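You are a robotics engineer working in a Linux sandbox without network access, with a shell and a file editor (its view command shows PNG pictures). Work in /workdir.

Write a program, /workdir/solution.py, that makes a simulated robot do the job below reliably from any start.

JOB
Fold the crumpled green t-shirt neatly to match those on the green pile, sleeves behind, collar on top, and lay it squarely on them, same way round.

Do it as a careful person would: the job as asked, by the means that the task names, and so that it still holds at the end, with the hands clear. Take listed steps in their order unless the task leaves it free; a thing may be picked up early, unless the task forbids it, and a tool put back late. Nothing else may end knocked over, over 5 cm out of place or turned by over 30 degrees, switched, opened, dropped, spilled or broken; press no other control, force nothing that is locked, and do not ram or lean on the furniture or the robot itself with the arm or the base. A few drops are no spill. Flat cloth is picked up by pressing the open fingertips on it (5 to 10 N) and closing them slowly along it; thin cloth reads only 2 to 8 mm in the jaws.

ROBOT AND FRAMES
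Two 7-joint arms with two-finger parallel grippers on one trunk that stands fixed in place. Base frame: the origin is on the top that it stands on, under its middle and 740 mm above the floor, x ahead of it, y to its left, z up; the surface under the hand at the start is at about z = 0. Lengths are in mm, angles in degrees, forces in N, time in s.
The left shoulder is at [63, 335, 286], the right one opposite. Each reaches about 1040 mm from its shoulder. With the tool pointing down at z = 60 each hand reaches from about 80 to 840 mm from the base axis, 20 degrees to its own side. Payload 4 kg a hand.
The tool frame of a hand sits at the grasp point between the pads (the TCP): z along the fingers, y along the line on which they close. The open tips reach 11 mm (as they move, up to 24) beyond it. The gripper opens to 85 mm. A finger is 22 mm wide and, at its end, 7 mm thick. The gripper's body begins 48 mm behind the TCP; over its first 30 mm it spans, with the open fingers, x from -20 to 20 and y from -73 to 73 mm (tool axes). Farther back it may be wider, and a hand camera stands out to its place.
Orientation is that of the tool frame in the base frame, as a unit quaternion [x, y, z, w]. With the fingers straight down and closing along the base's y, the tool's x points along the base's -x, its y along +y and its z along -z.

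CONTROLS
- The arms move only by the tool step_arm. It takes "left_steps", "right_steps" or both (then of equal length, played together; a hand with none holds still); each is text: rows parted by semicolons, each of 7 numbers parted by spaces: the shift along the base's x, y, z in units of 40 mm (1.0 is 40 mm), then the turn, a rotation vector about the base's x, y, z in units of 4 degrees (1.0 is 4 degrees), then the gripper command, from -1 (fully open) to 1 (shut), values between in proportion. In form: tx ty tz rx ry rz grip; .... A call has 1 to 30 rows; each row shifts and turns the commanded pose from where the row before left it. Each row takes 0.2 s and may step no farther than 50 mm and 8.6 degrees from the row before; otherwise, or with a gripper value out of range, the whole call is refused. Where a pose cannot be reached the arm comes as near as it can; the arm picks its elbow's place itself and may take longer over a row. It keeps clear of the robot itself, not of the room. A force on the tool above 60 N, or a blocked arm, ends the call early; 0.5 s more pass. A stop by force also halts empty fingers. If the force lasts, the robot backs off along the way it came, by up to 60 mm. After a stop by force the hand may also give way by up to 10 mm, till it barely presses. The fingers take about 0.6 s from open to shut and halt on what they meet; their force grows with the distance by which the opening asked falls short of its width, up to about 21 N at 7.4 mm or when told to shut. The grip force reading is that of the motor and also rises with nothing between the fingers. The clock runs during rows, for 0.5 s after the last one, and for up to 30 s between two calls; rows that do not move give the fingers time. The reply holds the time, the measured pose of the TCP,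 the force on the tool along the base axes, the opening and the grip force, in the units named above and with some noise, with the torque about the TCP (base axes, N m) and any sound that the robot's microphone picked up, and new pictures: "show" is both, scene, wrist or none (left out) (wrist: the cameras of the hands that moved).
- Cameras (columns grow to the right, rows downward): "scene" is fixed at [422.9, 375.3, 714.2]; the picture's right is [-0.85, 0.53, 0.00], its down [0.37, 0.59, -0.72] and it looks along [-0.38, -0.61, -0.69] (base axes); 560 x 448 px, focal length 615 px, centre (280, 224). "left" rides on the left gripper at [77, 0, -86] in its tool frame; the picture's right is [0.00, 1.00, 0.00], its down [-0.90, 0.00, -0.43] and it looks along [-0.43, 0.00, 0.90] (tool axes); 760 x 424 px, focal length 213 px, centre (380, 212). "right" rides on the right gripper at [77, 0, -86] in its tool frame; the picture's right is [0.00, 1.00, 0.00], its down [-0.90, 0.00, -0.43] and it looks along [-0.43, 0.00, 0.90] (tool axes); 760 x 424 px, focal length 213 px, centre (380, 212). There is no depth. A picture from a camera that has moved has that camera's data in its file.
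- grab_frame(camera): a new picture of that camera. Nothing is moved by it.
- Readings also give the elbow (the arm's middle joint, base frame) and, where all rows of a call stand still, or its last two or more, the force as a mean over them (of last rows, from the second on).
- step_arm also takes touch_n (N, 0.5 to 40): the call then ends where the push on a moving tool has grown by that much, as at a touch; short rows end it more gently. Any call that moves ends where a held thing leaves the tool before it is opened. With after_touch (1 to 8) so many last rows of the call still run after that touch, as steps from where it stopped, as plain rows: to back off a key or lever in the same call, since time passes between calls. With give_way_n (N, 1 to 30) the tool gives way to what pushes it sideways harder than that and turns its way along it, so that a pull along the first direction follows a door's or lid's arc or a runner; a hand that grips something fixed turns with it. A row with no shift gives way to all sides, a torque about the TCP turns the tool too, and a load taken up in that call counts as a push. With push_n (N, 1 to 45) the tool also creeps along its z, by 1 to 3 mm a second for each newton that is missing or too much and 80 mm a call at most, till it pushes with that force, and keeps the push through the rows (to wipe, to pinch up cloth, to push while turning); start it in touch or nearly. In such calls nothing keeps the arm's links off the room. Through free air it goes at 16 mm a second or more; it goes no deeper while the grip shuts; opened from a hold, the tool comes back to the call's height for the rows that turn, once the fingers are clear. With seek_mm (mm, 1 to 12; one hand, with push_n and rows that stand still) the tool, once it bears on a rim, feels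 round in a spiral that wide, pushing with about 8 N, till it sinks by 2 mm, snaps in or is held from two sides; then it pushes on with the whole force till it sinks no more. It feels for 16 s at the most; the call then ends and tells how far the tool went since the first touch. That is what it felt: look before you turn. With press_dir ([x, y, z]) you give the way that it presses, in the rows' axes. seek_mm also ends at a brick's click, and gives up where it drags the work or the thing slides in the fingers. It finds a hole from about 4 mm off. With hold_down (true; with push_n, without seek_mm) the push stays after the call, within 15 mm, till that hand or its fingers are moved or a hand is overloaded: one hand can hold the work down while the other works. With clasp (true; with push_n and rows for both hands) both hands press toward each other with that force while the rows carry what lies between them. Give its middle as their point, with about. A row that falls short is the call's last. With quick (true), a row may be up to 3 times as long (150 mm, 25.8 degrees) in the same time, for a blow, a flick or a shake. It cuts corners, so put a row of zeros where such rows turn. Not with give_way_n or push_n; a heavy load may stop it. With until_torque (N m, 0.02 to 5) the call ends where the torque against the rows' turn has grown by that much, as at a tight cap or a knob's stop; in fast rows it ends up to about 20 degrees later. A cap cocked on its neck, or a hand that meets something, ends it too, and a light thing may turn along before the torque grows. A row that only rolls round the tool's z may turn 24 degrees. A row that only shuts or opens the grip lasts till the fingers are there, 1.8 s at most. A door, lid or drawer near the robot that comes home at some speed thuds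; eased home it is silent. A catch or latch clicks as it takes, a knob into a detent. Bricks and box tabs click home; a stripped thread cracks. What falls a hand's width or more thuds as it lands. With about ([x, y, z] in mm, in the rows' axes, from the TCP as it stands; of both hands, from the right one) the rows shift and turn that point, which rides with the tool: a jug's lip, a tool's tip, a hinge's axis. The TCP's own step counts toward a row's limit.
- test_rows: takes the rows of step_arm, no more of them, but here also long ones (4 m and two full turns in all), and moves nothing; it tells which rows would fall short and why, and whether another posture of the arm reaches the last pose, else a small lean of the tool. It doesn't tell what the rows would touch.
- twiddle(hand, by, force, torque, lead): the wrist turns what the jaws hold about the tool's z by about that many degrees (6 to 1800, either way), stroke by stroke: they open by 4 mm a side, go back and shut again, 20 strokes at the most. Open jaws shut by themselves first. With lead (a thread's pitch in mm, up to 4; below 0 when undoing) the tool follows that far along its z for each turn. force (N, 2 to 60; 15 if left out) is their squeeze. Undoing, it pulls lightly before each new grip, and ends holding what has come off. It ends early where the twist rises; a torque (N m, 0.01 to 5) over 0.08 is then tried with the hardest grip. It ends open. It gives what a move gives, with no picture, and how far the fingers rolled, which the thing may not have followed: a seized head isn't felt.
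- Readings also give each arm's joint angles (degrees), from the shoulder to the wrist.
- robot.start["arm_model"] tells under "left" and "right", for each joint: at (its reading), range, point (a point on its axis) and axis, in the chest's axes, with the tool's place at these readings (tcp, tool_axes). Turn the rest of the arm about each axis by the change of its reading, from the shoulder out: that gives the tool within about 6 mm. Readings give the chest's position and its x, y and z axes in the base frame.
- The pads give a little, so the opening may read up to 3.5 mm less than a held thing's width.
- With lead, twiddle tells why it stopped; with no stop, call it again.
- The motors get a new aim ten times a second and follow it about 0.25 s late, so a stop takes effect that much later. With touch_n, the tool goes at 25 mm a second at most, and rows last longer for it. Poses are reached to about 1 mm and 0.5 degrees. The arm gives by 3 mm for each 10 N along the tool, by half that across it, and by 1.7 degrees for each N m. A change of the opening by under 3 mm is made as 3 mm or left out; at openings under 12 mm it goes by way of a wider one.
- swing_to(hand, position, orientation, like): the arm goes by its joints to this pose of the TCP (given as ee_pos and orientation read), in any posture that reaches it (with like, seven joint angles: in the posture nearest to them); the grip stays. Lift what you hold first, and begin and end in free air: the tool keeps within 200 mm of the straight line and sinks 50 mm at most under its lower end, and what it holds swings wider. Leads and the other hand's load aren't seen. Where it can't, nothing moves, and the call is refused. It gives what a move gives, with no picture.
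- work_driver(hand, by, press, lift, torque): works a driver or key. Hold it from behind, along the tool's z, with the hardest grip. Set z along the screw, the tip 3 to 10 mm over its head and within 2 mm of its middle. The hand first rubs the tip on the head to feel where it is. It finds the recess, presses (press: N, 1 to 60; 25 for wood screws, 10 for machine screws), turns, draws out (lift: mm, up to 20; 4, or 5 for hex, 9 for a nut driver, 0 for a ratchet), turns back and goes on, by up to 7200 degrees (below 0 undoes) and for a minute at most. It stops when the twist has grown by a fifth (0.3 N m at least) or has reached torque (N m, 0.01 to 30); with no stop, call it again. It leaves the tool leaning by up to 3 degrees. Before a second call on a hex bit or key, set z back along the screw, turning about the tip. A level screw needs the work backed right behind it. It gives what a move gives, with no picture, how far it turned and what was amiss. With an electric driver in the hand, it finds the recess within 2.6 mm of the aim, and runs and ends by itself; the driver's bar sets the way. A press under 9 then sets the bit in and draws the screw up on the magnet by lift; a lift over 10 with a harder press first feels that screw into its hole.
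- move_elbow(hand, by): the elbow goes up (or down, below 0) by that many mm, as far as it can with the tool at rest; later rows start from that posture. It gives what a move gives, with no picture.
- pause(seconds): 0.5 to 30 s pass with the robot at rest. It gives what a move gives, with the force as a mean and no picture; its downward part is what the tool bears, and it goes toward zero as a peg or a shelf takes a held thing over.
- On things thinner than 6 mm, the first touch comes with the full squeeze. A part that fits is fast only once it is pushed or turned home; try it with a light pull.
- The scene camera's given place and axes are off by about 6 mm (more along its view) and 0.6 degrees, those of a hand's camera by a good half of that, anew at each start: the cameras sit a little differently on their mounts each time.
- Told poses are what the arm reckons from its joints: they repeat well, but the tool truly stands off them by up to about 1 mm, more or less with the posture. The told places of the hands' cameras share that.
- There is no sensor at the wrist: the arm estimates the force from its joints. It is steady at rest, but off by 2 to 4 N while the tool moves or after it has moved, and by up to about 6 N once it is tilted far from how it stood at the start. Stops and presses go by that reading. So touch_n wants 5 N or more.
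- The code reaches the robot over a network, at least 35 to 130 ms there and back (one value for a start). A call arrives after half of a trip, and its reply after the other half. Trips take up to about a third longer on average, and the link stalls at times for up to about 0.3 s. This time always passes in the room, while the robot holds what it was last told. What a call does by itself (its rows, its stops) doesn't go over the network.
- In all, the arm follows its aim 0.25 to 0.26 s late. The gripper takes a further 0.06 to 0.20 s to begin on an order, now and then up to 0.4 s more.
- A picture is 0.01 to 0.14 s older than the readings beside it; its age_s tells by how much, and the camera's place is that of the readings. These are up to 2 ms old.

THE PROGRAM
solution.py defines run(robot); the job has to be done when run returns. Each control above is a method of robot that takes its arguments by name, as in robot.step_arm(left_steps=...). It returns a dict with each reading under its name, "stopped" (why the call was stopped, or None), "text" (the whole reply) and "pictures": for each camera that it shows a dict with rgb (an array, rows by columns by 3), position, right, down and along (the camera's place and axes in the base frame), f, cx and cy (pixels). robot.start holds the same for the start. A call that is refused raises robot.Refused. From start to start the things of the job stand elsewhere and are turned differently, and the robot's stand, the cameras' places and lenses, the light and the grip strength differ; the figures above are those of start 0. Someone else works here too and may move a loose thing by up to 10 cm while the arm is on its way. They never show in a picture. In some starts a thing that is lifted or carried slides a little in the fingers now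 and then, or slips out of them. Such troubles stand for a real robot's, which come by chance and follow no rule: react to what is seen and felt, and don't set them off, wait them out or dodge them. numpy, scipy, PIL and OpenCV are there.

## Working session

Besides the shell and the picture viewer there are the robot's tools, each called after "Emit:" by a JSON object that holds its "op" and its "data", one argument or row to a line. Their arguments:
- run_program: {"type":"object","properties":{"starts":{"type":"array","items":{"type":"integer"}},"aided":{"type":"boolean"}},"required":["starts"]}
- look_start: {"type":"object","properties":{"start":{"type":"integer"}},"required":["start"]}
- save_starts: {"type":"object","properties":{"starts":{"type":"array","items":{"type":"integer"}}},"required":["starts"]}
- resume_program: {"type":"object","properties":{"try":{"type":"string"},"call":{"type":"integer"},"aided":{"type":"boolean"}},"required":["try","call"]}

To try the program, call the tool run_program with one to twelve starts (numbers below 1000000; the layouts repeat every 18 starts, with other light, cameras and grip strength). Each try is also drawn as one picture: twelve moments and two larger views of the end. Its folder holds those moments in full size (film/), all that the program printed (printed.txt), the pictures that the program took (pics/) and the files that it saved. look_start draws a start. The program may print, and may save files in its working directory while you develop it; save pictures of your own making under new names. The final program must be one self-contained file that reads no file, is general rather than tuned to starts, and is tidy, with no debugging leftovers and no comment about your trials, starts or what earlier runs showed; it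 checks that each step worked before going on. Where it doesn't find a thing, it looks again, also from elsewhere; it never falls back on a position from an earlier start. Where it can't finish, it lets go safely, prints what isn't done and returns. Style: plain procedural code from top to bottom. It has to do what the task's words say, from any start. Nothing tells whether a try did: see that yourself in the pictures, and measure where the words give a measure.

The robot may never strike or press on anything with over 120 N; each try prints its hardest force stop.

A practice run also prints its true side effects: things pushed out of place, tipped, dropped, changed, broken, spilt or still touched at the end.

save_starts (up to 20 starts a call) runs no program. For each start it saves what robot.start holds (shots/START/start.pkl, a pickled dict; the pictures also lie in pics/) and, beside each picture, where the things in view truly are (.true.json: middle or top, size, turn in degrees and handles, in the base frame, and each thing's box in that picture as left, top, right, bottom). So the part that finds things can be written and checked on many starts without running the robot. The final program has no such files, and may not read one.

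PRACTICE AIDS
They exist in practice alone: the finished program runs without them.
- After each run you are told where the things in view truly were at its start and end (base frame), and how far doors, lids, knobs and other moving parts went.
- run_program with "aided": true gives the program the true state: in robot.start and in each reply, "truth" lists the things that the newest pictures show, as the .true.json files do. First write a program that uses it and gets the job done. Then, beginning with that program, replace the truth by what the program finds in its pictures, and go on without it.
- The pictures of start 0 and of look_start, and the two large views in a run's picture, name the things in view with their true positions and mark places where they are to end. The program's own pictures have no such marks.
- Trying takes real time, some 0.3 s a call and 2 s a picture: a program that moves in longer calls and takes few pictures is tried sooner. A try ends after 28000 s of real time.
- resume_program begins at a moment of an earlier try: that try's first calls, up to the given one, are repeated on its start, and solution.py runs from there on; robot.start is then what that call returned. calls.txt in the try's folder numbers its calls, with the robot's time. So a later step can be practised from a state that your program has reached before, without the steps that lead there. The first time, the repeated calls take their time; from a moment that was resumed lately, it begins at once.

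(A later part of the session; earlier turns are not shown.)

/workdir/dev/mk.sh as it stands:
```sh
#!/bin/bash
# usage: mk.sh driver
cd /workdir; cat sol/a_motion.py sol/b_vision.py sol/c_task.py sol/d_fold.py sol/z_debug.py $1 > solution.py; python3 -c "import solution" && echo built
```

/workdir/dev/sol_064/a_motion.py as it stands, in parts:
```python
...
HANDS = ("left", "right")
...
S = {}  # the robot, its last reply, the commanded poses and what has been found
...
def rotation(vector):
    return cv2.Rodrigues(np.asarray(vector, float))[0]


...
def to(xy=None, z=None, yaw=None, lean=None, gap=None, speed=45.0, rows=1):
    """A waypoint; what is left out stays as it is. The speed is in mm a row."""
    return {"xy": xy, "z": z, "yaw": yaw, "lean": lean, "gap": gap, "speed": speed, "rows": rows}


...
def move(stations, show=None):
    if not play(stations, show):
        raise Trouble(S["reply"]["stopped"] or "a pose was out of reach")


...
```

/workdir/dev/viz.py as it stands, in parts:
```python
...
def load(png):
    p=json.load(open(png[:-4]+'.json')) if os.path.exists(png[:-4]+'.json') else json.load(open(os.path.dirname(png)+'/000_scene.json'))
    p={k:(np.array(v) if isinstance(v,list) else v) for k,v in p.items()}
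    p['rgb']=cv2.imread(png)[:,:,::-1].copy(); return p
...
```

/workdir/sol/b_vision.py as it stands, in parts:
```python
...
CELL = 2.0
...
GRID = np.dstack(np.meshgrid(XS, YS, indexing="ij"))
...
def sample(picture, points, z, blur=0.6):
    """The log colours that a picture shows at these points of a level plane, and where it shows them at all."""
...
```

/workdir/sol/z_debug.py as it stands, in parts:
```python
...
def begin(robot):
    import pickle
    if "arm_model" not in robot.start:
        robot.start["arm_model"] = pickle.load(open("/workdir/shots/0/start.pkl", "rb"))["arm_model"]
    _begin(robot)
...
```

View /workdir/v/a.png

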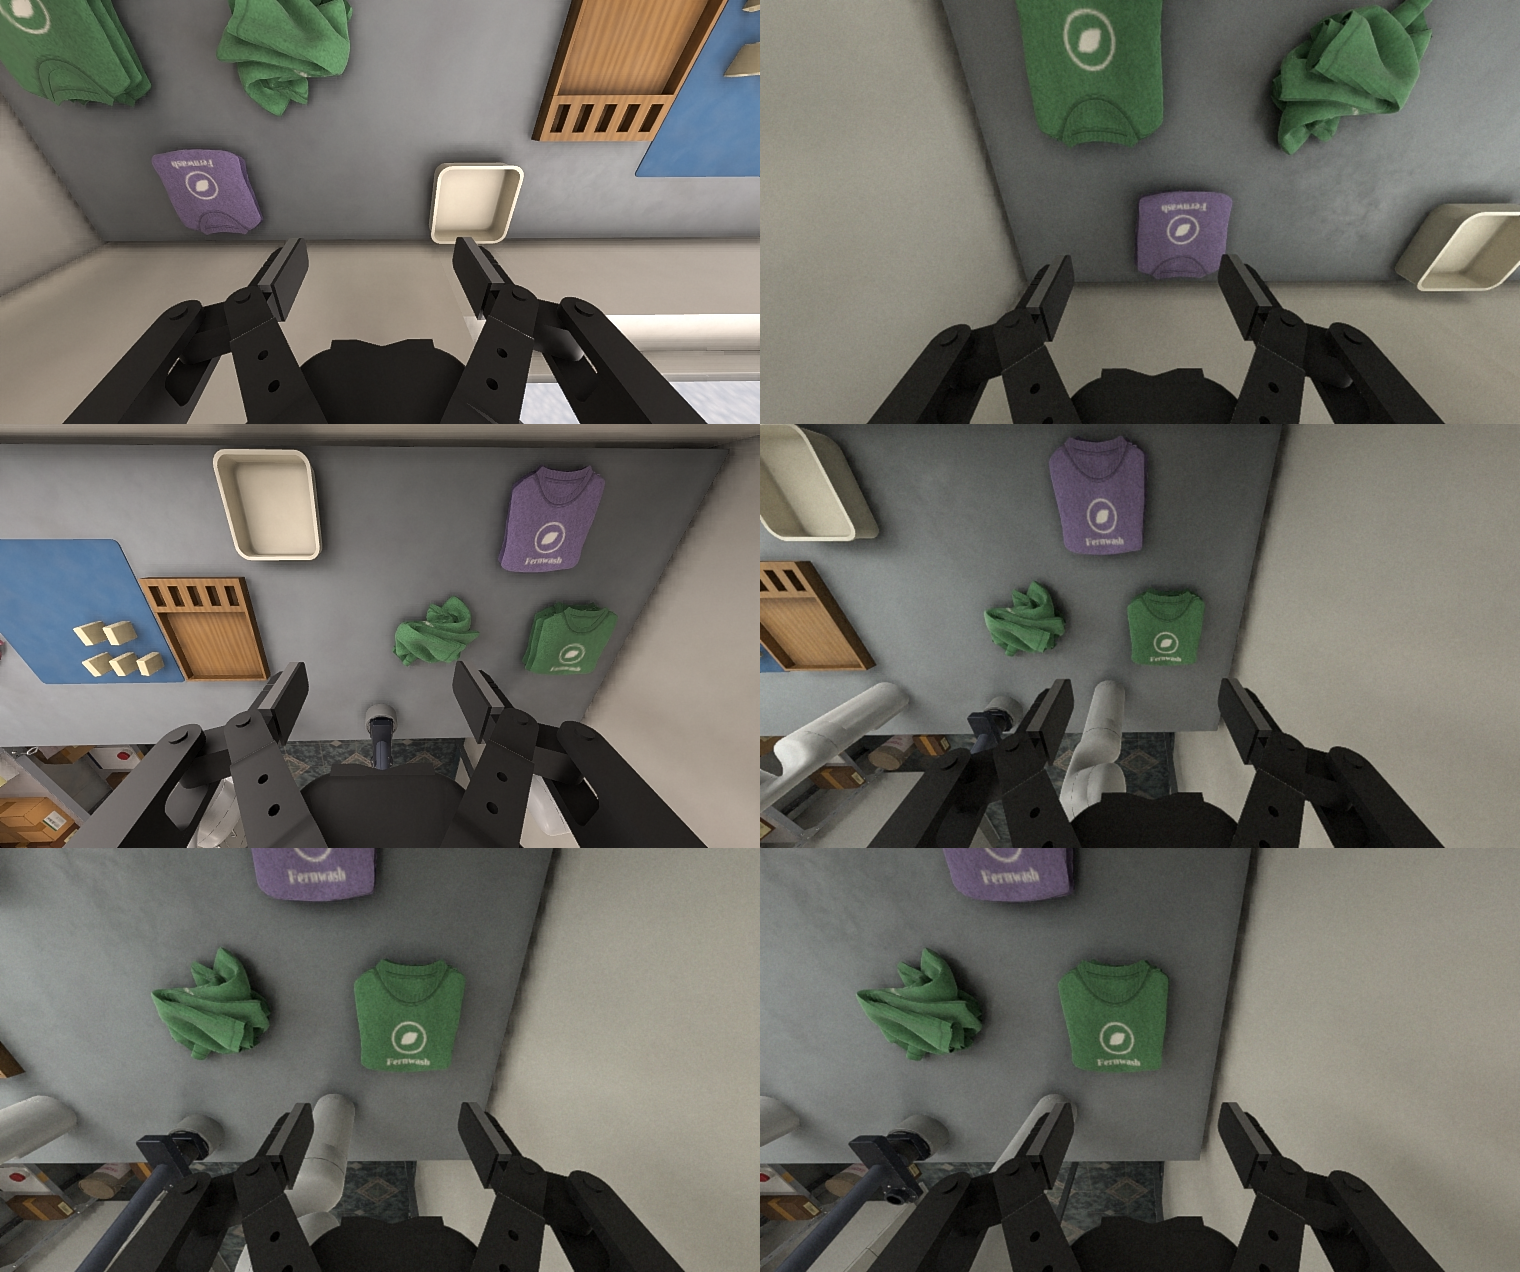

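```bash
cd /workdir; cat > dev/x_cal.py <<'E'
def run(robot):
    begin(robot)
    for z, yaw, lean in ((340, 60, (0, 0)), (370, 120, (10, 0)), (400, 180, (25, 0)), (400, 180, (0, 0)), (300, 240, (10, 0)), (250, 180, (20, 20)), (250, 130, (20, -20)), (300, 180, (0, 0))):
        move([dict.fromkeys(HANDS, to(z=z, yaw=yaw, lean=lean, gap=85))], show="wrist")
    move([dict.fromkeys(HANDS, to(z=400))], show="wrist")
    move([dict.fromkeys(HANDS, to(rows=3))], show="wrist")
    move([{h: to(S["pose"][h]["tip"][:2] - (120, 0)) for h in HANDS}], show="wrist")
    move([dict.fromkeys(HANDS, to(rows=3))], show="wrist")
E
dev/mk.sh dev/x_cal.py; python3 -c "import cv2; print(cv2.__version__, hasattr(cv2,'SIFT_create'))"; cat dev/viz.py | head -30
```

```text
built
4.12.0 True
import sys, json, glob, os, pickle, numpy as np, cv2
def load(png):
    p=json.load(open(png[:-4]+'.json')) if os.path.exists(png[:-4]+'.json') else json.load(open(os.path.dirname(png)+'/000_scene.json'))
    p={k:(np.array(v) if isinstance(v,list) else v) for k,v in p.items()}
    p['rgb']=cv2.imread(png)[:,:,::-1].copy(); return p
def ortho(p,z=0,x0=-20,x1=760,y0=-750,y1=650,res=1.0):
    X,Y=np.meshgrid(np.arange(x1,x0,-res),np.arange(y1,y0,-res),indexing='ij')
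    d=np.dstack([X,Y,np.full_like(X,z)])-p['position']
    w=d@p['along']; w=np.where(w>1,w,1e-3)
    u=p['cx']+p['f']*(d@p['right'])/w; v=p['cy']+p['f']*(d@p['down'])/w
    im=cv2.remap(p['rgb'],u.astype(np.float32)-.5,v.astype(np.float32)-.5,cv2.INTER_CUBIC)
    im=im[:,:,::-1].copy()
    for x in range(int(np.ceil(x0/100))*100,int(x1),100):
        r=int((x1-x)/res); cv2.putText(im,str(x),(0,r),0,.4,(0,255,255))
        for y in range(int(np.ceil(y0/100))*100,int(y1),100):
            c=int((y1-y)/res); cv2.drawMarker(im,(c,r),(0,255,255),cv2.MARKER_CROSS,5)
    for y in range(int(np.ceil(y0/100))*100,int(y1),100):
        cv2.putText(im,str(y),(int((y1-y)/res),12),0,.4,(0,255,255))
    return im
def sheet(ims,cols,out,w=None):
    H=max(i.shape[0] for i in ims);W=max(i.shape[1] for i in ims)
    ims=[cv2.copyMakeBorder(i,0,H-i.shape[0],0,W-i.shape[1],0) for i in ims]
    while len(ims)%cols: ims.append(np.zeros_like(ims[0]))
    M=np.vstack([np.hstack(ims[i:i+cols]) for i in range(0,len(ims),cols)])
    if w and M.shape[1]>w: M=cv2.resize(M,None,fx=w/M.shape[1],fy=w/M.shape[1],interpolation=cv2.INTER_AREA)
    cv2.imwrite(out,M)
if __name__=='__main__':
    run=sys.argv[1]; cols=int(sys.argv[2]); ims=[]
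    for a in sys.argv[3:]:
        o=a.startswith('o')
```

Emit:
{"op": "run_program", "data": {
  "starts": [108,109,110,112,113,115,123,124],
  "aided": true
}}

```text
start 108: the program ran to its end; ended at 23 s after 12 calls; force stops 0; side effects: none; picture: runs/067_start108/film.png
truly, at the start (base frame, mm): green t-shirt middle [295.0, -144.0, 22.0], its own corners (two of the hem, then the upper outer ends) [[233.0, -182.0, 17.0], [240.0, -151.0, 2.0], [294.0, -173.0, 1.0], [255.0, -35.0, 1.0]], the middle of its top edge [331.0, -133.0, 4.0], 23% lying open; folded green t-shirt middle [284.0, -482.0, 51.0], turned -90.0 degrees; folded green t-shirt middle [279.0, -481.0, 30.0], turned -89.0 degrees; folded purple t-shirt middle [554.0, -346.0, 30.0], turned -89.0 degrees; folded green t-shirt middle [285.0, -487.0, 10.0], turned -91.0 degrees; folded purple t-shirt middle [560.0, -352.0, 10.0], turned -91.0 degrees; peg basket middle [575.0, 210.0, 25.0], turned -90.0 degrees
truly, at the end (base frame, mm): green t-shirt middle [295.0, -144.0, 22.0], its own corners (two of the hem, then the upper outer ends) [[233.0, -182.0, 17.0], [240.0, -151.0, 2.0], [294.0, -173.0, 1.0], [255.0, -35.0, 1.0]], the middle of its top edge [331.0, -133.0, 4.0], 23% lying open; folded green t-shirt middle [284.0, -482.0, 51.0], turned -90.0 degrees; folded green t-shirt middle [279.0, -481.0, 30.0], turned -89.0 degrees; folded green t-shirt middle [285.0, -487.0, 10.0], turned -91.0 degrees

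start 109: the program ran to its end; ended at 30 s after 13 calls; force stops 0; side effects: none; picture: runs/067_start109/film.png
truly, at the start (base frame, mm): green t-shirt middle [280.0, -36.0, 22.0], its own corners (two of the hem, then the upper outer ends) [[221.0, -77.0, 17.0], [226.0, -46.0, 2.0], [281.0, -64.0, 1.0], [234.0, 71.0, 1.0]], the middle of its top edge [316.0, -22.0, 4.0], 23% lying open; folded green t-shirt middle [284.0, -432.0, 51.0], turned -90.0 degrees; folded purple t-shirt middle [554.0, -296.0, 30.0], turned -89.0 degrees; folded green t-shirt middle [279.0, -431.0, 30.0], turned -89.0 degrees; folded green t-shirt middle [285.0, -437.0, 10.0], turned -91.0 degrees; folded purple t-shirt middle [560.0, -302.0, 10.0], turned -91.0 degrees; peg basket middle [575.0, 260.0, 25.0], turned -90.0 degrees
truly, at the end (base frame, mm): green t-shirt middle [280.0, -36.0, 22.0], its own corners (two of the hem, then the upper outer ends) [[221.0, -77.0, 17.0], [226.0, -46.0, 2.0], [281.0, -64.0, 1.0], [234.0, 71.0, 1.0]], the middle of its top edge [316.0, -22.0, 4.0], 23% lying open; folded green t-shirt middle [284.0, -432.0, 51.0], turned -90.0 degrees; folded green t-shirt middle [279.0, -431.0, 30.0], turned -89.0 degrees; folded green t-shirt middle [285.0, -437.0, 10.0], turned -91.0 degrees

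start 110: the program ran to its end; ended at 29 s after 13 calls; force stops 0; side effects: none; picture: runs/067_start110/film.png
truly, at the start (base frame, mm): green t-shirt middle [335.0, -83.0, 22.0], its own corners (two of the hem, then the upper outer ends) [[295.0, -144.0, 17.0], [288.0, -113.0, 2.0], [347.0, -110.0, 1.0], [252.0, -1.0, 1.0]], the middle of its top edge [363.0, -57.0, 4.0], 23% lying open; folded purple t-shirt middle [604.0, -246.0, 30.0], turned -89.0 degrees; folded green t-shirt middle [334.0, -382.0, 51.0], turned -90.0 degrees; folded purple t-shirt middle [610.0, -252.0, 10.0], turned -91.0 degrees; folded green t-shirt middle [329.0, -381.0, 30.0], turned -89.0 degrees; folded green t-shirt middle [335.0, -387.0, 10.0], turned -91.0 degrees; peg basket middle [625.0, 310.0, 25.0], turned -90.0 degrees
truly, at the end (base frame, mm): green t-shirt middle [335.0, -83.0, 22.0], its own corners (two of the hem, then the upper outer ends) [[295.0, -144.0, 17.0], [288.0, -113.0, 2.0], [347.0, -110.0, 1.0], [252.0, -1.0, 1.0]], the middle of its top edge [363.0, -57.0, 4.0], 23% lying open; folded green t-shirt middle [334.0, -382.0, 51.0], turned -90.0 degrees; folded green t-shirt middle [329.0, -381.0, 30.0], turned -89.0 degrees; folded green t-shirt middle [335.0, -387.0, 10.0], turned -91.0 degrees

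start 112: the program ran to its end; ended at 22 s after 12 calls; force stops 0; side effects: none; picture: runs/067_start112/film.png
truly, at the start (base frame, mm): green t-shirt middle [207.0, -274.0, 22.0], its own corners (two of the hem, then the upper outer ends) [[143.0, -309.0, 17.0], [152.0, -278.0, 2.0], [205.0, -303.0, 1.0], [174.0, -163.0, 1.0]], the middle of its top edge [245.0, -265.0, 4.0], 23% lying open; folded purple t-shirt middle [554.0, -496.0, 30.0], turned -89.0 degrees; folded purple t-shirt middle [560.0, -502.0, 10.0], turned -91.0 degrees; folded green t-shirt middle [284.0, -632.0, 51.0], turned -90.0 degrees; folded green t-shirt middle [279.0, -631.0, 30.0], turned -89.0 degrees; folded green t-shirt middle [285.0, -637.0, 10.0], turned -91.0 degrees; peg basket middle [575.0, 60.0, 25.0], turned -90.0 degrees
truly, at the end (base frame, mm): green t-shirt middle [207.0, -274.0, 22.0], its own corners (two of the hem, then the upper outer ends) [[143.0, -309.0, 17.0], [152.0, -278.0, 2.0], [205.0, -303.0, 1.0], [174.0, -163.0, 1.0]], the middle of its top edge [245.0, -265.0, 4.0], 23% lying open; folded green t-shirt middle [284.0, -632.0, 51.0], turned -90.0 degrees; folded green t-shirt middle [279.0, -631.0, 30.0], turned -89.0 degrees; folded green t-shirt middle [285.0, -637.0, 10.0], turned -91.0 degrees; folded purple t-shirt middle [554.0, -496.0, 30.0], turned -89.0 degrees

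start 113: the program ran to its end; ended at 30 s after 13 calls; force stops 0; side effects: none; picture: runs/067_start113/film.png
truly, at the start (base frame, mm): green t-shirt middle [321.0, -30.0, 22.0], its own corners (two of the hem, then the upper outer ends) [[254.0, -58.0, 17.0], [266.0, -28.0, 2.0], [316.0, -59.0, 1.0], [298.0, 84.0, 1.0]], the middle of its top edge [359.0, -25.0, 4.0], 24% lying open; folded purple t-shirt middle [604.0, -246.0, 30.0], turned -89.0 degrees; folded purple t-shirt middle [610.0, -252.0, 10.0], turned -91.0 degrees; folded green t-shirt middle [334.0, -382.0, 51.0], turned -90.0 degrees; folded green t-shirt middle [329.0, -381.0, 30.0], turned -89.0 degrees; folded green t-shirt middle [335.0, -387.0, 10.0], turned -91.0 degrees; peg basket middle [625.0, 310.0, 25.0], turned -90.0 degrees
truly, at the end (base frame, mm): green t-shirt middle [321.0, -30.0, 22.0], its own corners (two of the hem, then the upper outer ends) [[254.0, -58.0, 17.0], [266.0, -28.0, 2.0], [316.0, -59.0, 1.0], [298.0, 84.0, 1.0]], the middle of its top edge [359.0, -25.0, 4.0], 24% lying open; folded green t-shirt middle [334.0, -382.0, 51.0], turned -90.0 degrees; folded green t-shirt middle [329.0, -381.0, 30.0], turned -89.0 degrees; folded green t-shirt middle [335.0, -387.0, 10.0], turned -91.0 degrees

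start 115: the program ran to its end; ended at 24 s after 12 calls; force stops 0; side effects: none; picture: runs/067_start115/film.png
truly, at the start (base frame, mm): green t-shirt middle [235.0, -288.0, 22.0], its own corners (two of the hem, then the upper outer ends) [[192.0, -347.0, 17.0], [186.0, -315.0, 2.0], [245.0, -315.0, 1.0], [157.0, -202.0, 1.0]], the middle of its top edge [264.0, -264.0, 4.0], 23% lying open; peg basket middle [575.0, 60.0, 25.0], turned -90.0 degrees; folded purple t-shirt middle [554.0, -496.0, 30.0], turned -89.0 degrees; folded purple t-shirt middle [560.0, -502.0, 10.0], turned -91.0 degrees; folded green t-shirt middle [284.0, -632.0, 51.0], turned -90.0 degrees; folded green t-shirt middle [279.0, -631.0, 30.0], turned -89.0 degrees; folded green t-shirt middle [285.0, -637.0, 10.0], turned -91.0 degrees
truly, at the end (base frame, mm): green t-shirt middle [235.0, -288.0, 22.0], its own corners (two of the hem, then the upper outer ends) [[192.0, -347.0, 17.0], [186.0, -315.0, 2.0], [245.0, -315.0, 1.0], [157.0, -202.0, 1.0]], the middle of its top edge [264.0, -264.0, 4.0], 23% lying open; folded green t-shirt middle [284.0, -632.0, 51.0], turned -90.0 degrees; folded green t-shirt middle [279.0, -631.0, 30.0], turned -89.0 degrees; folded green t-shirt middle [285.0, -637.0, 10.0], turned -91.0 degrees; peg basket middle [575.0, 60.0, 25.0], turned -90.0 degrees

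start 123: the program ran to its end; ended at 29 s after 13 calls; force stops 0; side effects: none; picture: runs/067_start123/film.png
truly, at the start (base frame, mm): green t-shirt middle [295.0, -155.0, 22.0], its own corners (two of the hem, then the upper outer ends) [[245.0, -207.0, 17.0], [244.0, -175.0, 2.0], [302.0, -183.0, 1.0], [228.0, -59.0, 1.0]], the middle of its top edge [327.0, -134.0, 4.0], 23% lying open; folded green t-shirt middle [284.0, -482.0, 51.0], turned -90.0 degrees; folded green t-shirt middle [279.0, -481.0, 30.0], turned -89.0 degrees; folded purple t-shirt middle [554.0, -346.0, 30.0], turned -89.0 degrees; folded green t-shirt middle [285.0, -487.0, 10.0], turned -91.0 degrees; folded purple t-shirt middle [560.0, -352.0, 10.0], turned -91.0 degrees; peg basket middle [575.0, 210.0, 25.0], turned -90.0 degrees
truly, at the end (base frame, mm): green t-shirt middle [295.0, -155.0, 22.0], its own corners (two of the hem, then the upper outer ends) [[245.0, -207.0, 17.0], [244.0, -175.0, 2.0], [302.0, -183.0, 1.0], [228.0, -59.0, 1.0]], the middle of its top edge [327.0, -134.0, 4.0], 23% lying open; folded green t-shirt middle [284.0, -482.0, 51.0], turned -90.0 degrees; folded green t-shirt middle [279.0, -481.0, 30.0], turned -89.0 degrees; folded green t-shirt middle [285.0, -487.0, 10.0], turned -91.0 degrees

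start 124: the program ran to its end; ended at 22 s after 12 calls; force stops 0; side effects: none; picture: runs/067_start124/film.png
truly, at the start (base frame, mm): green t-shirt middle [330.0, -210.0, 22.0], its own corners (two of the hem, then the upper outer ends) [[267.0, -248.0, 17.0], [275.0, -216.0, 2.0], [329.0, -239.0, 1.0], [291.0, -100.0, 1.0]], the middle of its top edge [366.0, -200.0, 4.0], 23% lying open; folded green t-shirt middle [334.0, -582.0, 51.0], turned -90.0 degrees; folded green t-shirt middle [329.0, -581.0, 30.0], turned -89.0 degrees; folded purple t-shirt middle [604.0, -446.0, 30.0], turned -89.0 degrees; folded green t-shirt middle [335.0, -587.0, 10.0], turned -91.0 degrees; folded purple t-shirt middle [610.0, -452.0, 10.0], turned -91.0 degrees; peg basket middle [625.0, 110.0, 25.0], turned -90.0 degrees
truly, at the end (base frame, mm): green t-shirt middle [330.0, -210.0, 22.0], its own corners (two of the hem, then the upper outer ends) [[267.0, -248.0, 17.0], [275.0, -216.0, 2.0], [329.0, -239.0, 1.0], [291.0, -100.0, 1.0]], the middle of its top edge [366.0, -200.0, 4.0], 23% lying open; folded green t-shirt middle [334.0, -582.0, 51.0], turned -90.0 degrees; folded green t-shirt middle [329.0, -581.0, 30.0], turned -89.0 degrees; folded green t-shirt middle [335.0, -587.0, 10.0], turned -91.0 degrees
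```

```bash
cd /workdir; cat > dev/cal.py <<'E'
import sys,glob,os,time; sys.path.insert(0,'/workdir/dev')
from seg import *
from scipy.optimize import least_squares
def pics(r):
    out={}
    for f in sorted(glob.glob(r+'/pics/*_left.png')):
        k=os.path.basename(f)[:3]
        out[len(out)]={h:load(f'{r}/pics/{k}_{h}.png') for h in HANDS}
    return out
def axes_of(p): return np.array([p['right'],p['down'],p['along']],float)
ZP=30
def landmarks(p):
    colours,shown=sample(p,GRID,ZP,0.5)
    grey=colours.mean(axis=2); 
    grey=np.clip(128+100*(grey-cv2.GaussianBlur(grey,(0,0),20)),0,255).astype(np.uint8)
    near=np.linalg.norm(GRID-p['position'][:2],axis=2)<1.5*p['position'][2]
    mask=(ndi.binary_erosion(shown,iterations=8)&near).astype(np.uint8)
    sift=cv2.SIFT_create(contrastThreshold=0.02)
    keys=sift.detect(grey,mask)
    keys=list({k.pt:cv2.KeyPoint(*k.pt,k.size,0,k.response,k.octave) for k in keys if k.size<10}.values())
    keys,d=sift.compute(grey,keys)
    xy=GRID[0,0]+CELL*(np.array([k.pt for k in keys])[:,::-1]-0.25)
    rays=(np.c_[xy,np.full(len(xy),ZP)]-p['position'])@axes_of(p).T
    return xy,rays/rays[:,2:],d
def matches(views):
    L=[landmarks(p) for _,p in views]; M=[]
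    for a,b in itertools.combinations(range(len(views)),2):
        D=cdist(L[a][2],L[b][2])+1e3*(cdist(L[a][0],L[b][0])>70)
        j=D.argmin(1); i=np.arange(len(D)); s=np.sort(D,1)
        ok=(D.argmin(0)[j]==i)&(s[:,0]<0.7*s[:,1])&(s[:,0]<250)
        M.append((a,b,L[a][1][ok],L[b][1][j[ok]]))
    return M
def corrected(p,e):
    A=axes_of(p); B=rotation(np.radians(e[3:6])).T@A
    return dict(p,position=p['position']+e[:3]@A,right=B[0],down=B[1],along=B[2])
def solve(views,M,n=6,prior=(5,5,8,.5,.5,.5,1,1),scale=0.5):
    def res(x):
        E=dict(zip(HANDS,x.reshape(2,n))); C=[corrected(p,E[h]) for h,p in views]; out=[]
        for a,b,ra,rb in M:
            if n>6:
                ra,rb=[np.c_[r[:,:2]*(1+E[views[k][0]][6]/100+(E[views[k][0]][7]/100*(r[:,:2]**2).sum(1,keepdims=True) if n>7 else 0)),r[:,2]] for r,k in ((ra,a),(rb,b))]
            nrm=np.cross(ra@axes_of(C[a]),rb@axes_of(C[b]))
            out.append(nrm@(C[a]['position']-C[b]['position'])/np.linalg.norm(nrm,axis=1))
        return np.r_[np.concatenate(out),0.5*x/np.tile(prior[:n],2)]
    x=np.zeros(2*n)
    for s in (8,2,scale): x=least_squares(res,x,loss='cauchy',f_scale=s).x
    r=res(x)[:-2*n]
    return x.reshape(2,n),len(r),np.median(abs(r)),np.median(abs(res(0*x)[:-2*n]))
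def ground(e,z=400):
    """error on the table of the look view, at three points"""
    p=dict(position=np.array([77,0,z+110.]),right=[0,-1,0],down=[-.9025,0,.4307],along=[-.4307,0,-.9025]); c=corrected(p,e[:6]); out=[]
    for q in ((-190,-150),(0,-150),(190,-150),(0,150)):
        d=(np.array([*q,0])-p['position'])@axes_of(p).T@axes_of(c); out.append((c['position']-d*c['position'][2]/d[2])[:2]-q)
    return np.ravel(out)
if __name__=='__main__':
  np.set_printoptions(precision=1)
  for r in sorted(glob.glob('/workdir/runs/067_*')):
    P=pics(r); print(r)
    for name,ks,n in (('all',[0,1,2,3,4,5,6,7,8,10,12],6),('all8',[0,1,2,3,4,5,6,7,8,10,12],8),('0-4',[0,1,2,3,4],6),('5-8',[5,6,7,8],6),('04',[0,4],6)):
        t=time.time(); views=[(h,P[k][h]) for k in ks for h in HANDS]
        x,cnt,med,med0=solve(views,matches(views),n)
        print(f'  {name:5s} n {cnt} med {med0:.1f}->{med:.2f} {time.time()-t:.0f}s',x[0],x[1],ground(x[0])[2:6],ground(x[1])[2:6])
E
cd dev; timeout 560 python3 cal.py
```

```text
/workdir/runs/067_start108
  all   n 7185 med 3.7->0.77 7s [ 0.3  3.5 -1.1 -0.8  0.   0.6] [-3.6 -4.8 -2.6 -0.1  0.   0.3] [-11.8  -3.6 -10.7  -4.6] [3.8 2.3 4.  1.4]
  all8  n 7185 med 3.7->0.74 13s [-0.2  4.1 -6.8 -0.7  0.1  0.6 -1.4 -0.1] [-3.7 -4.5 -3.9 -0.   0.   0.3 -0.3 -0.2] [-10.   -5.   -6.8  -6.1] [4.3 1.9 5.1 1.1]
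  0-4   n 1457 med 3.6->0.84 2s [-2.   5.   0.7 -0.6  0.2  0.7] [-3.3 -4.7 -1.5 -0.  -0.1  0.5] [-11.7  -2.9 -10.8  -4.2] [3.2 2.4 3.1 0.8]
  5-8   n 505 med 6.4->0.49 2s [ 3.2  9.4 -3.2 -0.2 -0.3  0.4] [-1.7 -2.5 -1.3  0.3 -0.3  0.4] [-11.1  -3.2  -8.7  -4.6] [4.4 3.5 4.4 1.6]
  04    n 232 med 7.0->0.49 1s [-1.8  5.4 -0.2 -0.5  0.1  0.8] [-5.6 -8.4 -0.2 -0.5  0.2  0.9] [-11.5  -2.8 -10.3  -4.5] [1.5 2.  0.7 0.1]
/workdir/runs/067_start109
  all   n 5549 med 3.7->0.77 6s [ 0.6 -4.  -7.6 -0.   0.  -0.4] [ 1.5  1.2  0.4 -0.5  0.4  0.1] [ 6.8 -1.3  8.6 -0.1] [-6.  -5.6 -5.7 -4.8]
  all8  n 5549 med 3.7->0.76 11s [  0.7  -4.2 -10.7  -0.1   0.   -0.4  -0.6  -0.1] [ 1.4  1.1  1.7 -0.5  0.4  0.1  0.3  0.1] [ 7.7 -2.1 10.4 -0.9] [-6.4 -5.3 -6.5 -4.5]
  0-4   n 1172 med 4.7->0.73 2s [ 1.  -2.3 -8.5  0.2 -0.  -0.3] [ 0.5 -1.8  3.7 -0.8  0.6  0. ] [ 7.4 -1.8  9.8 -1.1] [-6.2 -4.8 -7.4 -3.3]
  5-8   n 435 med 4.8->0.47 2s [-3.7 -8.9 -9.7 -0.7  0.5 -0.1] [ 1.9  1.  -0.  -0.6  0.2  0.2] [ 5.8 -2.2  7.9 -0.4] [-6.6 -5.1 -6.3 -4.9]
  04    n 127 med 5.9->0.43 1s [ 0.8  0.1 -6.9  0.6  0.  -0.3] [ 0.6 -2.4  1.5 -0.8  0.5 -0.1] [ 7.9 -1.6 10.3 -1.1] [-5.1 -4.9 -5.7 -3. ]
/workdir/runs/067_start110
  all   n 6910 med 3.0->0.62 6s [-0.6  1.7 -2.7  0.2 -0.2  0.1] [-2.4 -4.9 -8.3  0.1 -0.  -0.2] [0.8 1.6 1.8 0.9] [ 8.2  1.8 10.1  2.1]
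  all8  n 6910 med 3.0->0.61 9s [-1.1  1.9 -7.6  0.2 -0.2  0.1 -1.  -0.2] [-2.7 -5.1 -6.8  0.   0.  -0.2  0.3  0.2] [ 2.2  0.2  4.9 -0.4] [7.8 2.1 9.2 2.6]
  0-4   n 1331 med 3.3->0.57 2s [-2.4  1.7 -1.5  0.2 -0.1  0.1] [-2.3 -3.7 -8.3  0.2 -0.1 -0.1] [0.6 2.  1.4 1.3] [ 8.2  1.7 10.3  1.8]
  5-8   n 546 med 2.7->0.50 2s [-0.2  3.8 -1.9  0.4 -0.2 -0.1] [-2.3 -3.  -6.5  0.4 -0.1 -0.2] [0.8 1.7 2.  1.1] [ 8.9  2.4 10.5  2.6]
  04    n 200 med 5.7->0.43 1s [-1.4  1.1  2.   0.4 -0.1  0.1] [-2.2 -3.7 -4.4  0.4 -0.1 -0.2] [1.7 2.9 1.2 2. ] [8.9 2.8 9.8 2.8]
/workdir/runs/067_start112
  all   n 4630 med 2.3->0.58 6s [ 1.7  0.8 -0.6  0.  -0.4 -0.4] [ 0.6 -0.7  0.6 -0.4 -0.3 -0.1] [0.3 3.2 0.1 3.6] [-3.3  3.  -4.1  3.4]
  all8  n 4630 med 2.3->0.58 9s [ 1.5  0.4 -2.  -0.  -0.4 -0.4 -0.5  0.1] [ 0.5 -0.8  3.6 -0.4 -0.3 -0.2  0.8  0.2] [0.7 2.8 0.9 3.3] [-4.2  3.8 -6.   4.2]
  0-4   n 884 med 3.4->0.60 2s [ 2.6 -0.5 -1.1 -0.1 -0.5 -0.4] [ 1.1 -1.8  0.2 -0.6 -0.4 -0.2] [0.4 3.  0.  3.6] [-3.2  3.  -4.1  3.6]
  5-8   n 380 med 2.0->0.46 1s [-4.9 -0.1  0.6 -0.2  0.4 -0.3] [ 1.7  0.3  1.1 -0.3 -0.5 -0.1] [-0.8  2.3 -0.9  3.8] [-3.2  3.7 -4.1  3.4]
  04    n 107 med 3.7->0.41 1s [-23.6  25.    1.5   3.1   1.3   0.7] [-0.5  2.5  0.4  0.  -0.3  0.5] [3.4 7.7 9.8 4.1] [-3.7  2.  -3.5  0. ]
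/workdir/runs/067_start113
  all   n 6168 med 1.9->0.57 7s [ 0.9 -0.5  2.3 -0.5 -0.4  0.3] [-1.1 -0.2 -0.5  0.  -0.1  0.1] [-5.9  2.8 -7.1  1.7] [0.3 1.3 0.4 0.9]
  all8  n 6168 med 1.9->0.55 9s [ 0.7 -0.4 -1.5 -0.5 -0.4  0.3 -0.8 -0.1] [-1.8 -0.3  0.3  0.   0.   0.1  0.   0.4] [-4.8  1.8 -4.7  0.7] [0.1 1.4 0.  1.2]
  0-4   n 1242 med 2.5->0.50 2s [ 0.2 -0.1  3.3 -0.4 -0.4  0.4] [-1.   0.3  0.   0.1 -0.1  0.2] [-5.8  3.1 -7.2  1.9] [0.1 1.4 0.2 0.6]
  5-8   n 484 med 1.7->0.48 2s [-0.3 -1.2  5.1 -0.6 -0.2  0.2] [-2.1  1.1  1.   0.1  0.1 -0.1] [-6.8  3.  -8.9  2.8] [0.3 1.8 0.2 2.2]
  04    n 172 med 3.2->0.46 1s [-0.5 -0.3  5.  -0.3 -0.2  0. ] [ 9.2 14.8 -2.2  1.9 -1.4 -0.4] [-4.4  3.8 -6.4  3.8] [3.9 2.9 6.4 0.2]
/workdir/runs/067_start115
  all   n 5371 med 1.6->0.75 6s [ 1.2  3.2 -0.2  0.1 -0.1 -0.1] [ 0.7  4.1 -7.4  0.2  0.  -0.1] [-1.9 -0.7 -1.4 -0.6] [ 0.  -3.1  3.2 -2.8]
  all8  n 5371 med 1.6->0.75 9s [ 1.1  3.1 -1.7  0.1 -0.  -0.1 -0.4 -0. ] [ 0.6  4.1 -7.8  0.2  0.1 -0.1 -0.1  0.1] [-1.4 -1.2 -0.4 -1. ] [ 0.2 -3.2  3.5 -3. ]
  0-4   n 1015 med 1.7->0.81 2s [ 1.4  3.2 -0.2  0.1 -0.1 -0.1] [ 0.8  5.2 -6.7  0.3  0.  -0.1] [-2.  -0.7 -1.5 -0.7] [ 0.2 -2.9  3.3 -2.7]
  5-8   n 408 med 2.2->0.55 2s [ 2.   4.2  0.2  0.3 -0.1 -0.1] [ 0.6  4.8 -6.9  0.3  0.  -0. ] [-1.5 -0.6 -1.  -0.7] [-0.1 -3.1  3.1 -3.2]
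  04    n 111 med 2.0->0.76 1s [-0.5  0.   6.6  0.  -0.  -0. ] [ 0.   2.6 -1.4  0.3  0.1 -0.1] [-1.8  2.7 -4.1  2.8] [ 1.3 -1.3  2.3 -1.3]
/workdir/runs/067_start123
  all   n 6170 med 2.5->0.59 6s [-0.5  1.  -2.8  0.  -0.2 -0.6] [-0.   3.1  8.2  0.2  0.1 -0.1] [1.6 3.  2.3 4.6] [-3.6  1.  -5.8  1.3]
  all8  n 6170 med 2.5->0.58 9s [-0.4  0.9 -0.3  0.  -0.2 -0.6  0.4  0.2] [-0.2  2.9  8.9  0.1  0.2 -0.1  0.1  0.2] [0.8 3.7 0.7 5.3] [-3.8  1.1 -6.2  1.5]
  0-4   n 1118 med 3.3->0.65 2s [-1.   0.9 -2.5  0.  -0.1 -0.6] [-0.1  4.5  8.1  0.3  0.1 -0.1] [1.6 3.3 2.2 5. ] [-3.3  0.9 -5.1  1.2]
  5-8   n 512 med 2.4->0.50 2s [-1.   0.1 -3.2 -0.2 -0.1 -0.6] [-0.6  3.2  8.6  0.2  0.2 -0. ] [1.  2.8 1.7 4.8] [-3.5  0.6 -5.6  0.7]
  04    n 165 med 7.1->0.57 1s [-0.2  0.6 -1.6  0.1 -0.2 -0.6] [-0.9  1.7  9.1  0.1  0.2 -0.2] [1.7 3.3 2.  4.7] [-3.2  1.7 -5.9  2.4]
/workdir/runs/067_start124
  all   n 6064 med 1.2->0.55 6s [-0.2 -1.9  2.3 -0.3 -0.2  0. ] [ 1.9  2.2 -2.1 -0.1 -0.3 -0.1] [-1.7  2.5 -3.   2.5] [-2.1 -0.1 -1.3 -0.2]
  all8  n 6064 med 1.2->0.55 9s [-0.2 -2.   0.3 -0.3 -0.2  0.  -0.5 -0. ] [ 1.9  2.4 -3.1 -0.  -0.2 -0.1 -0.2 -0.2] [-1.1  2.  -1.7  2. ] [-1.7 -0.4 -0.5 -0.4]
  0-4   n 1413 med 1.7->0.56 2s [-0.5 -1.9  2.1 -0.3 -0.2  0. ] [ 2.   2.5 -2.1 -0.  -0.3 -0.1] [-1.8  2.5 -3.   2.4] [-2.2 -0.2 -1.4 -0.3]
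  5-8   n 393 med 1.3->0.44 2s [-1.3 -1.5  4.2 -0.2 -0.  -0. ] [ 2.2  1.6 -3.  -0.1 -0.2 -0.2] [-1.4  2.8 -3.2  3.1] [-1.6 -0.4 -0.7 -0.2]
  04    n 188 med 2.9->0.35 1s [-0.4 -0.5  1.9 -0.1 -0.1 -0. ] [ 2.5  3.4 -0.2  0.2 -0.5  0.6] [-1.   2.4 -1.9  2.4] [-3.7  0.  -3.2 -2.6]
```

```bash
cd /workdir/dev; cat > t20.py <<'E'
from cal import *
np.set_printoptions(precision=1)
for r in sorted(glob.glob('/workdir/runs/067_*')):
    P=pics(r); out=[]
    for a,b in ((9,10),(11,12)):
        for h in HANDS:
            views=[(h,P[a][h]),(h,P[b][h])]
            (_,_,ra,rb),=matches(views)
            g=[]
            for rr,(_,p) in zip((ra,rb),views):
                d=rr@axes_of(p); g.append(p['position'][:2]-d[:,:2]*p['position'][2]/d[:,2:])
            out.append(f"{np.median(g[0]-g[1],0)} age {P[a][h]['age_s']}")
    print(r[-3:],*out)
E
python3 t20.py
```

```text
108 [0.  0.1] age 0.026 [-0.1 -0. ] age 0.025 [-0.2  0.2] age 0.033 [-0.1  0.1] age 0.032
109 [-0.3  1.1] age 0.115 [-0.6  0.1] age 0.115 [-0.1 -0. ] age 0.093 [-0.4 -0.1] age 0.093
110 [-0.4  0.2] age 0.038 [ 0.  -0.5] age 0.029 [-0.1  0. ] age 0.044 [ 0.1 -0.3] age 0.035
112 [-0.1  0.5] age 0.124 [-0.7  0.6] age 0.122 [-2.2  0.8] age 0.115 [-0.5 -0.3] age 0.113
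113 [0.3 0.5] age 0.039 [-0.3 -0.6] age 0.051 [-0.1 -0.6] age 0.021 [-0.1  0.2] age 0.034
115 [-0.   0.2] age 0.031 [0.2 0.1] age 0.019 [-0.1  0. ] age 0.036 [-0.1  0. ] age 0.024
123 [0.2 0.2] age 0.034 [-0.1 -0.2] age 0.021 [0.4 0.2] age 0.051 [ 0.5 -0.1] age 0.038
124 [0.2 0.2] age 0.023 [-0.   0.1] age 0.023 [-0.7 -0.1] age 0.048 [ 0.5 -0.2] age 0.015
```

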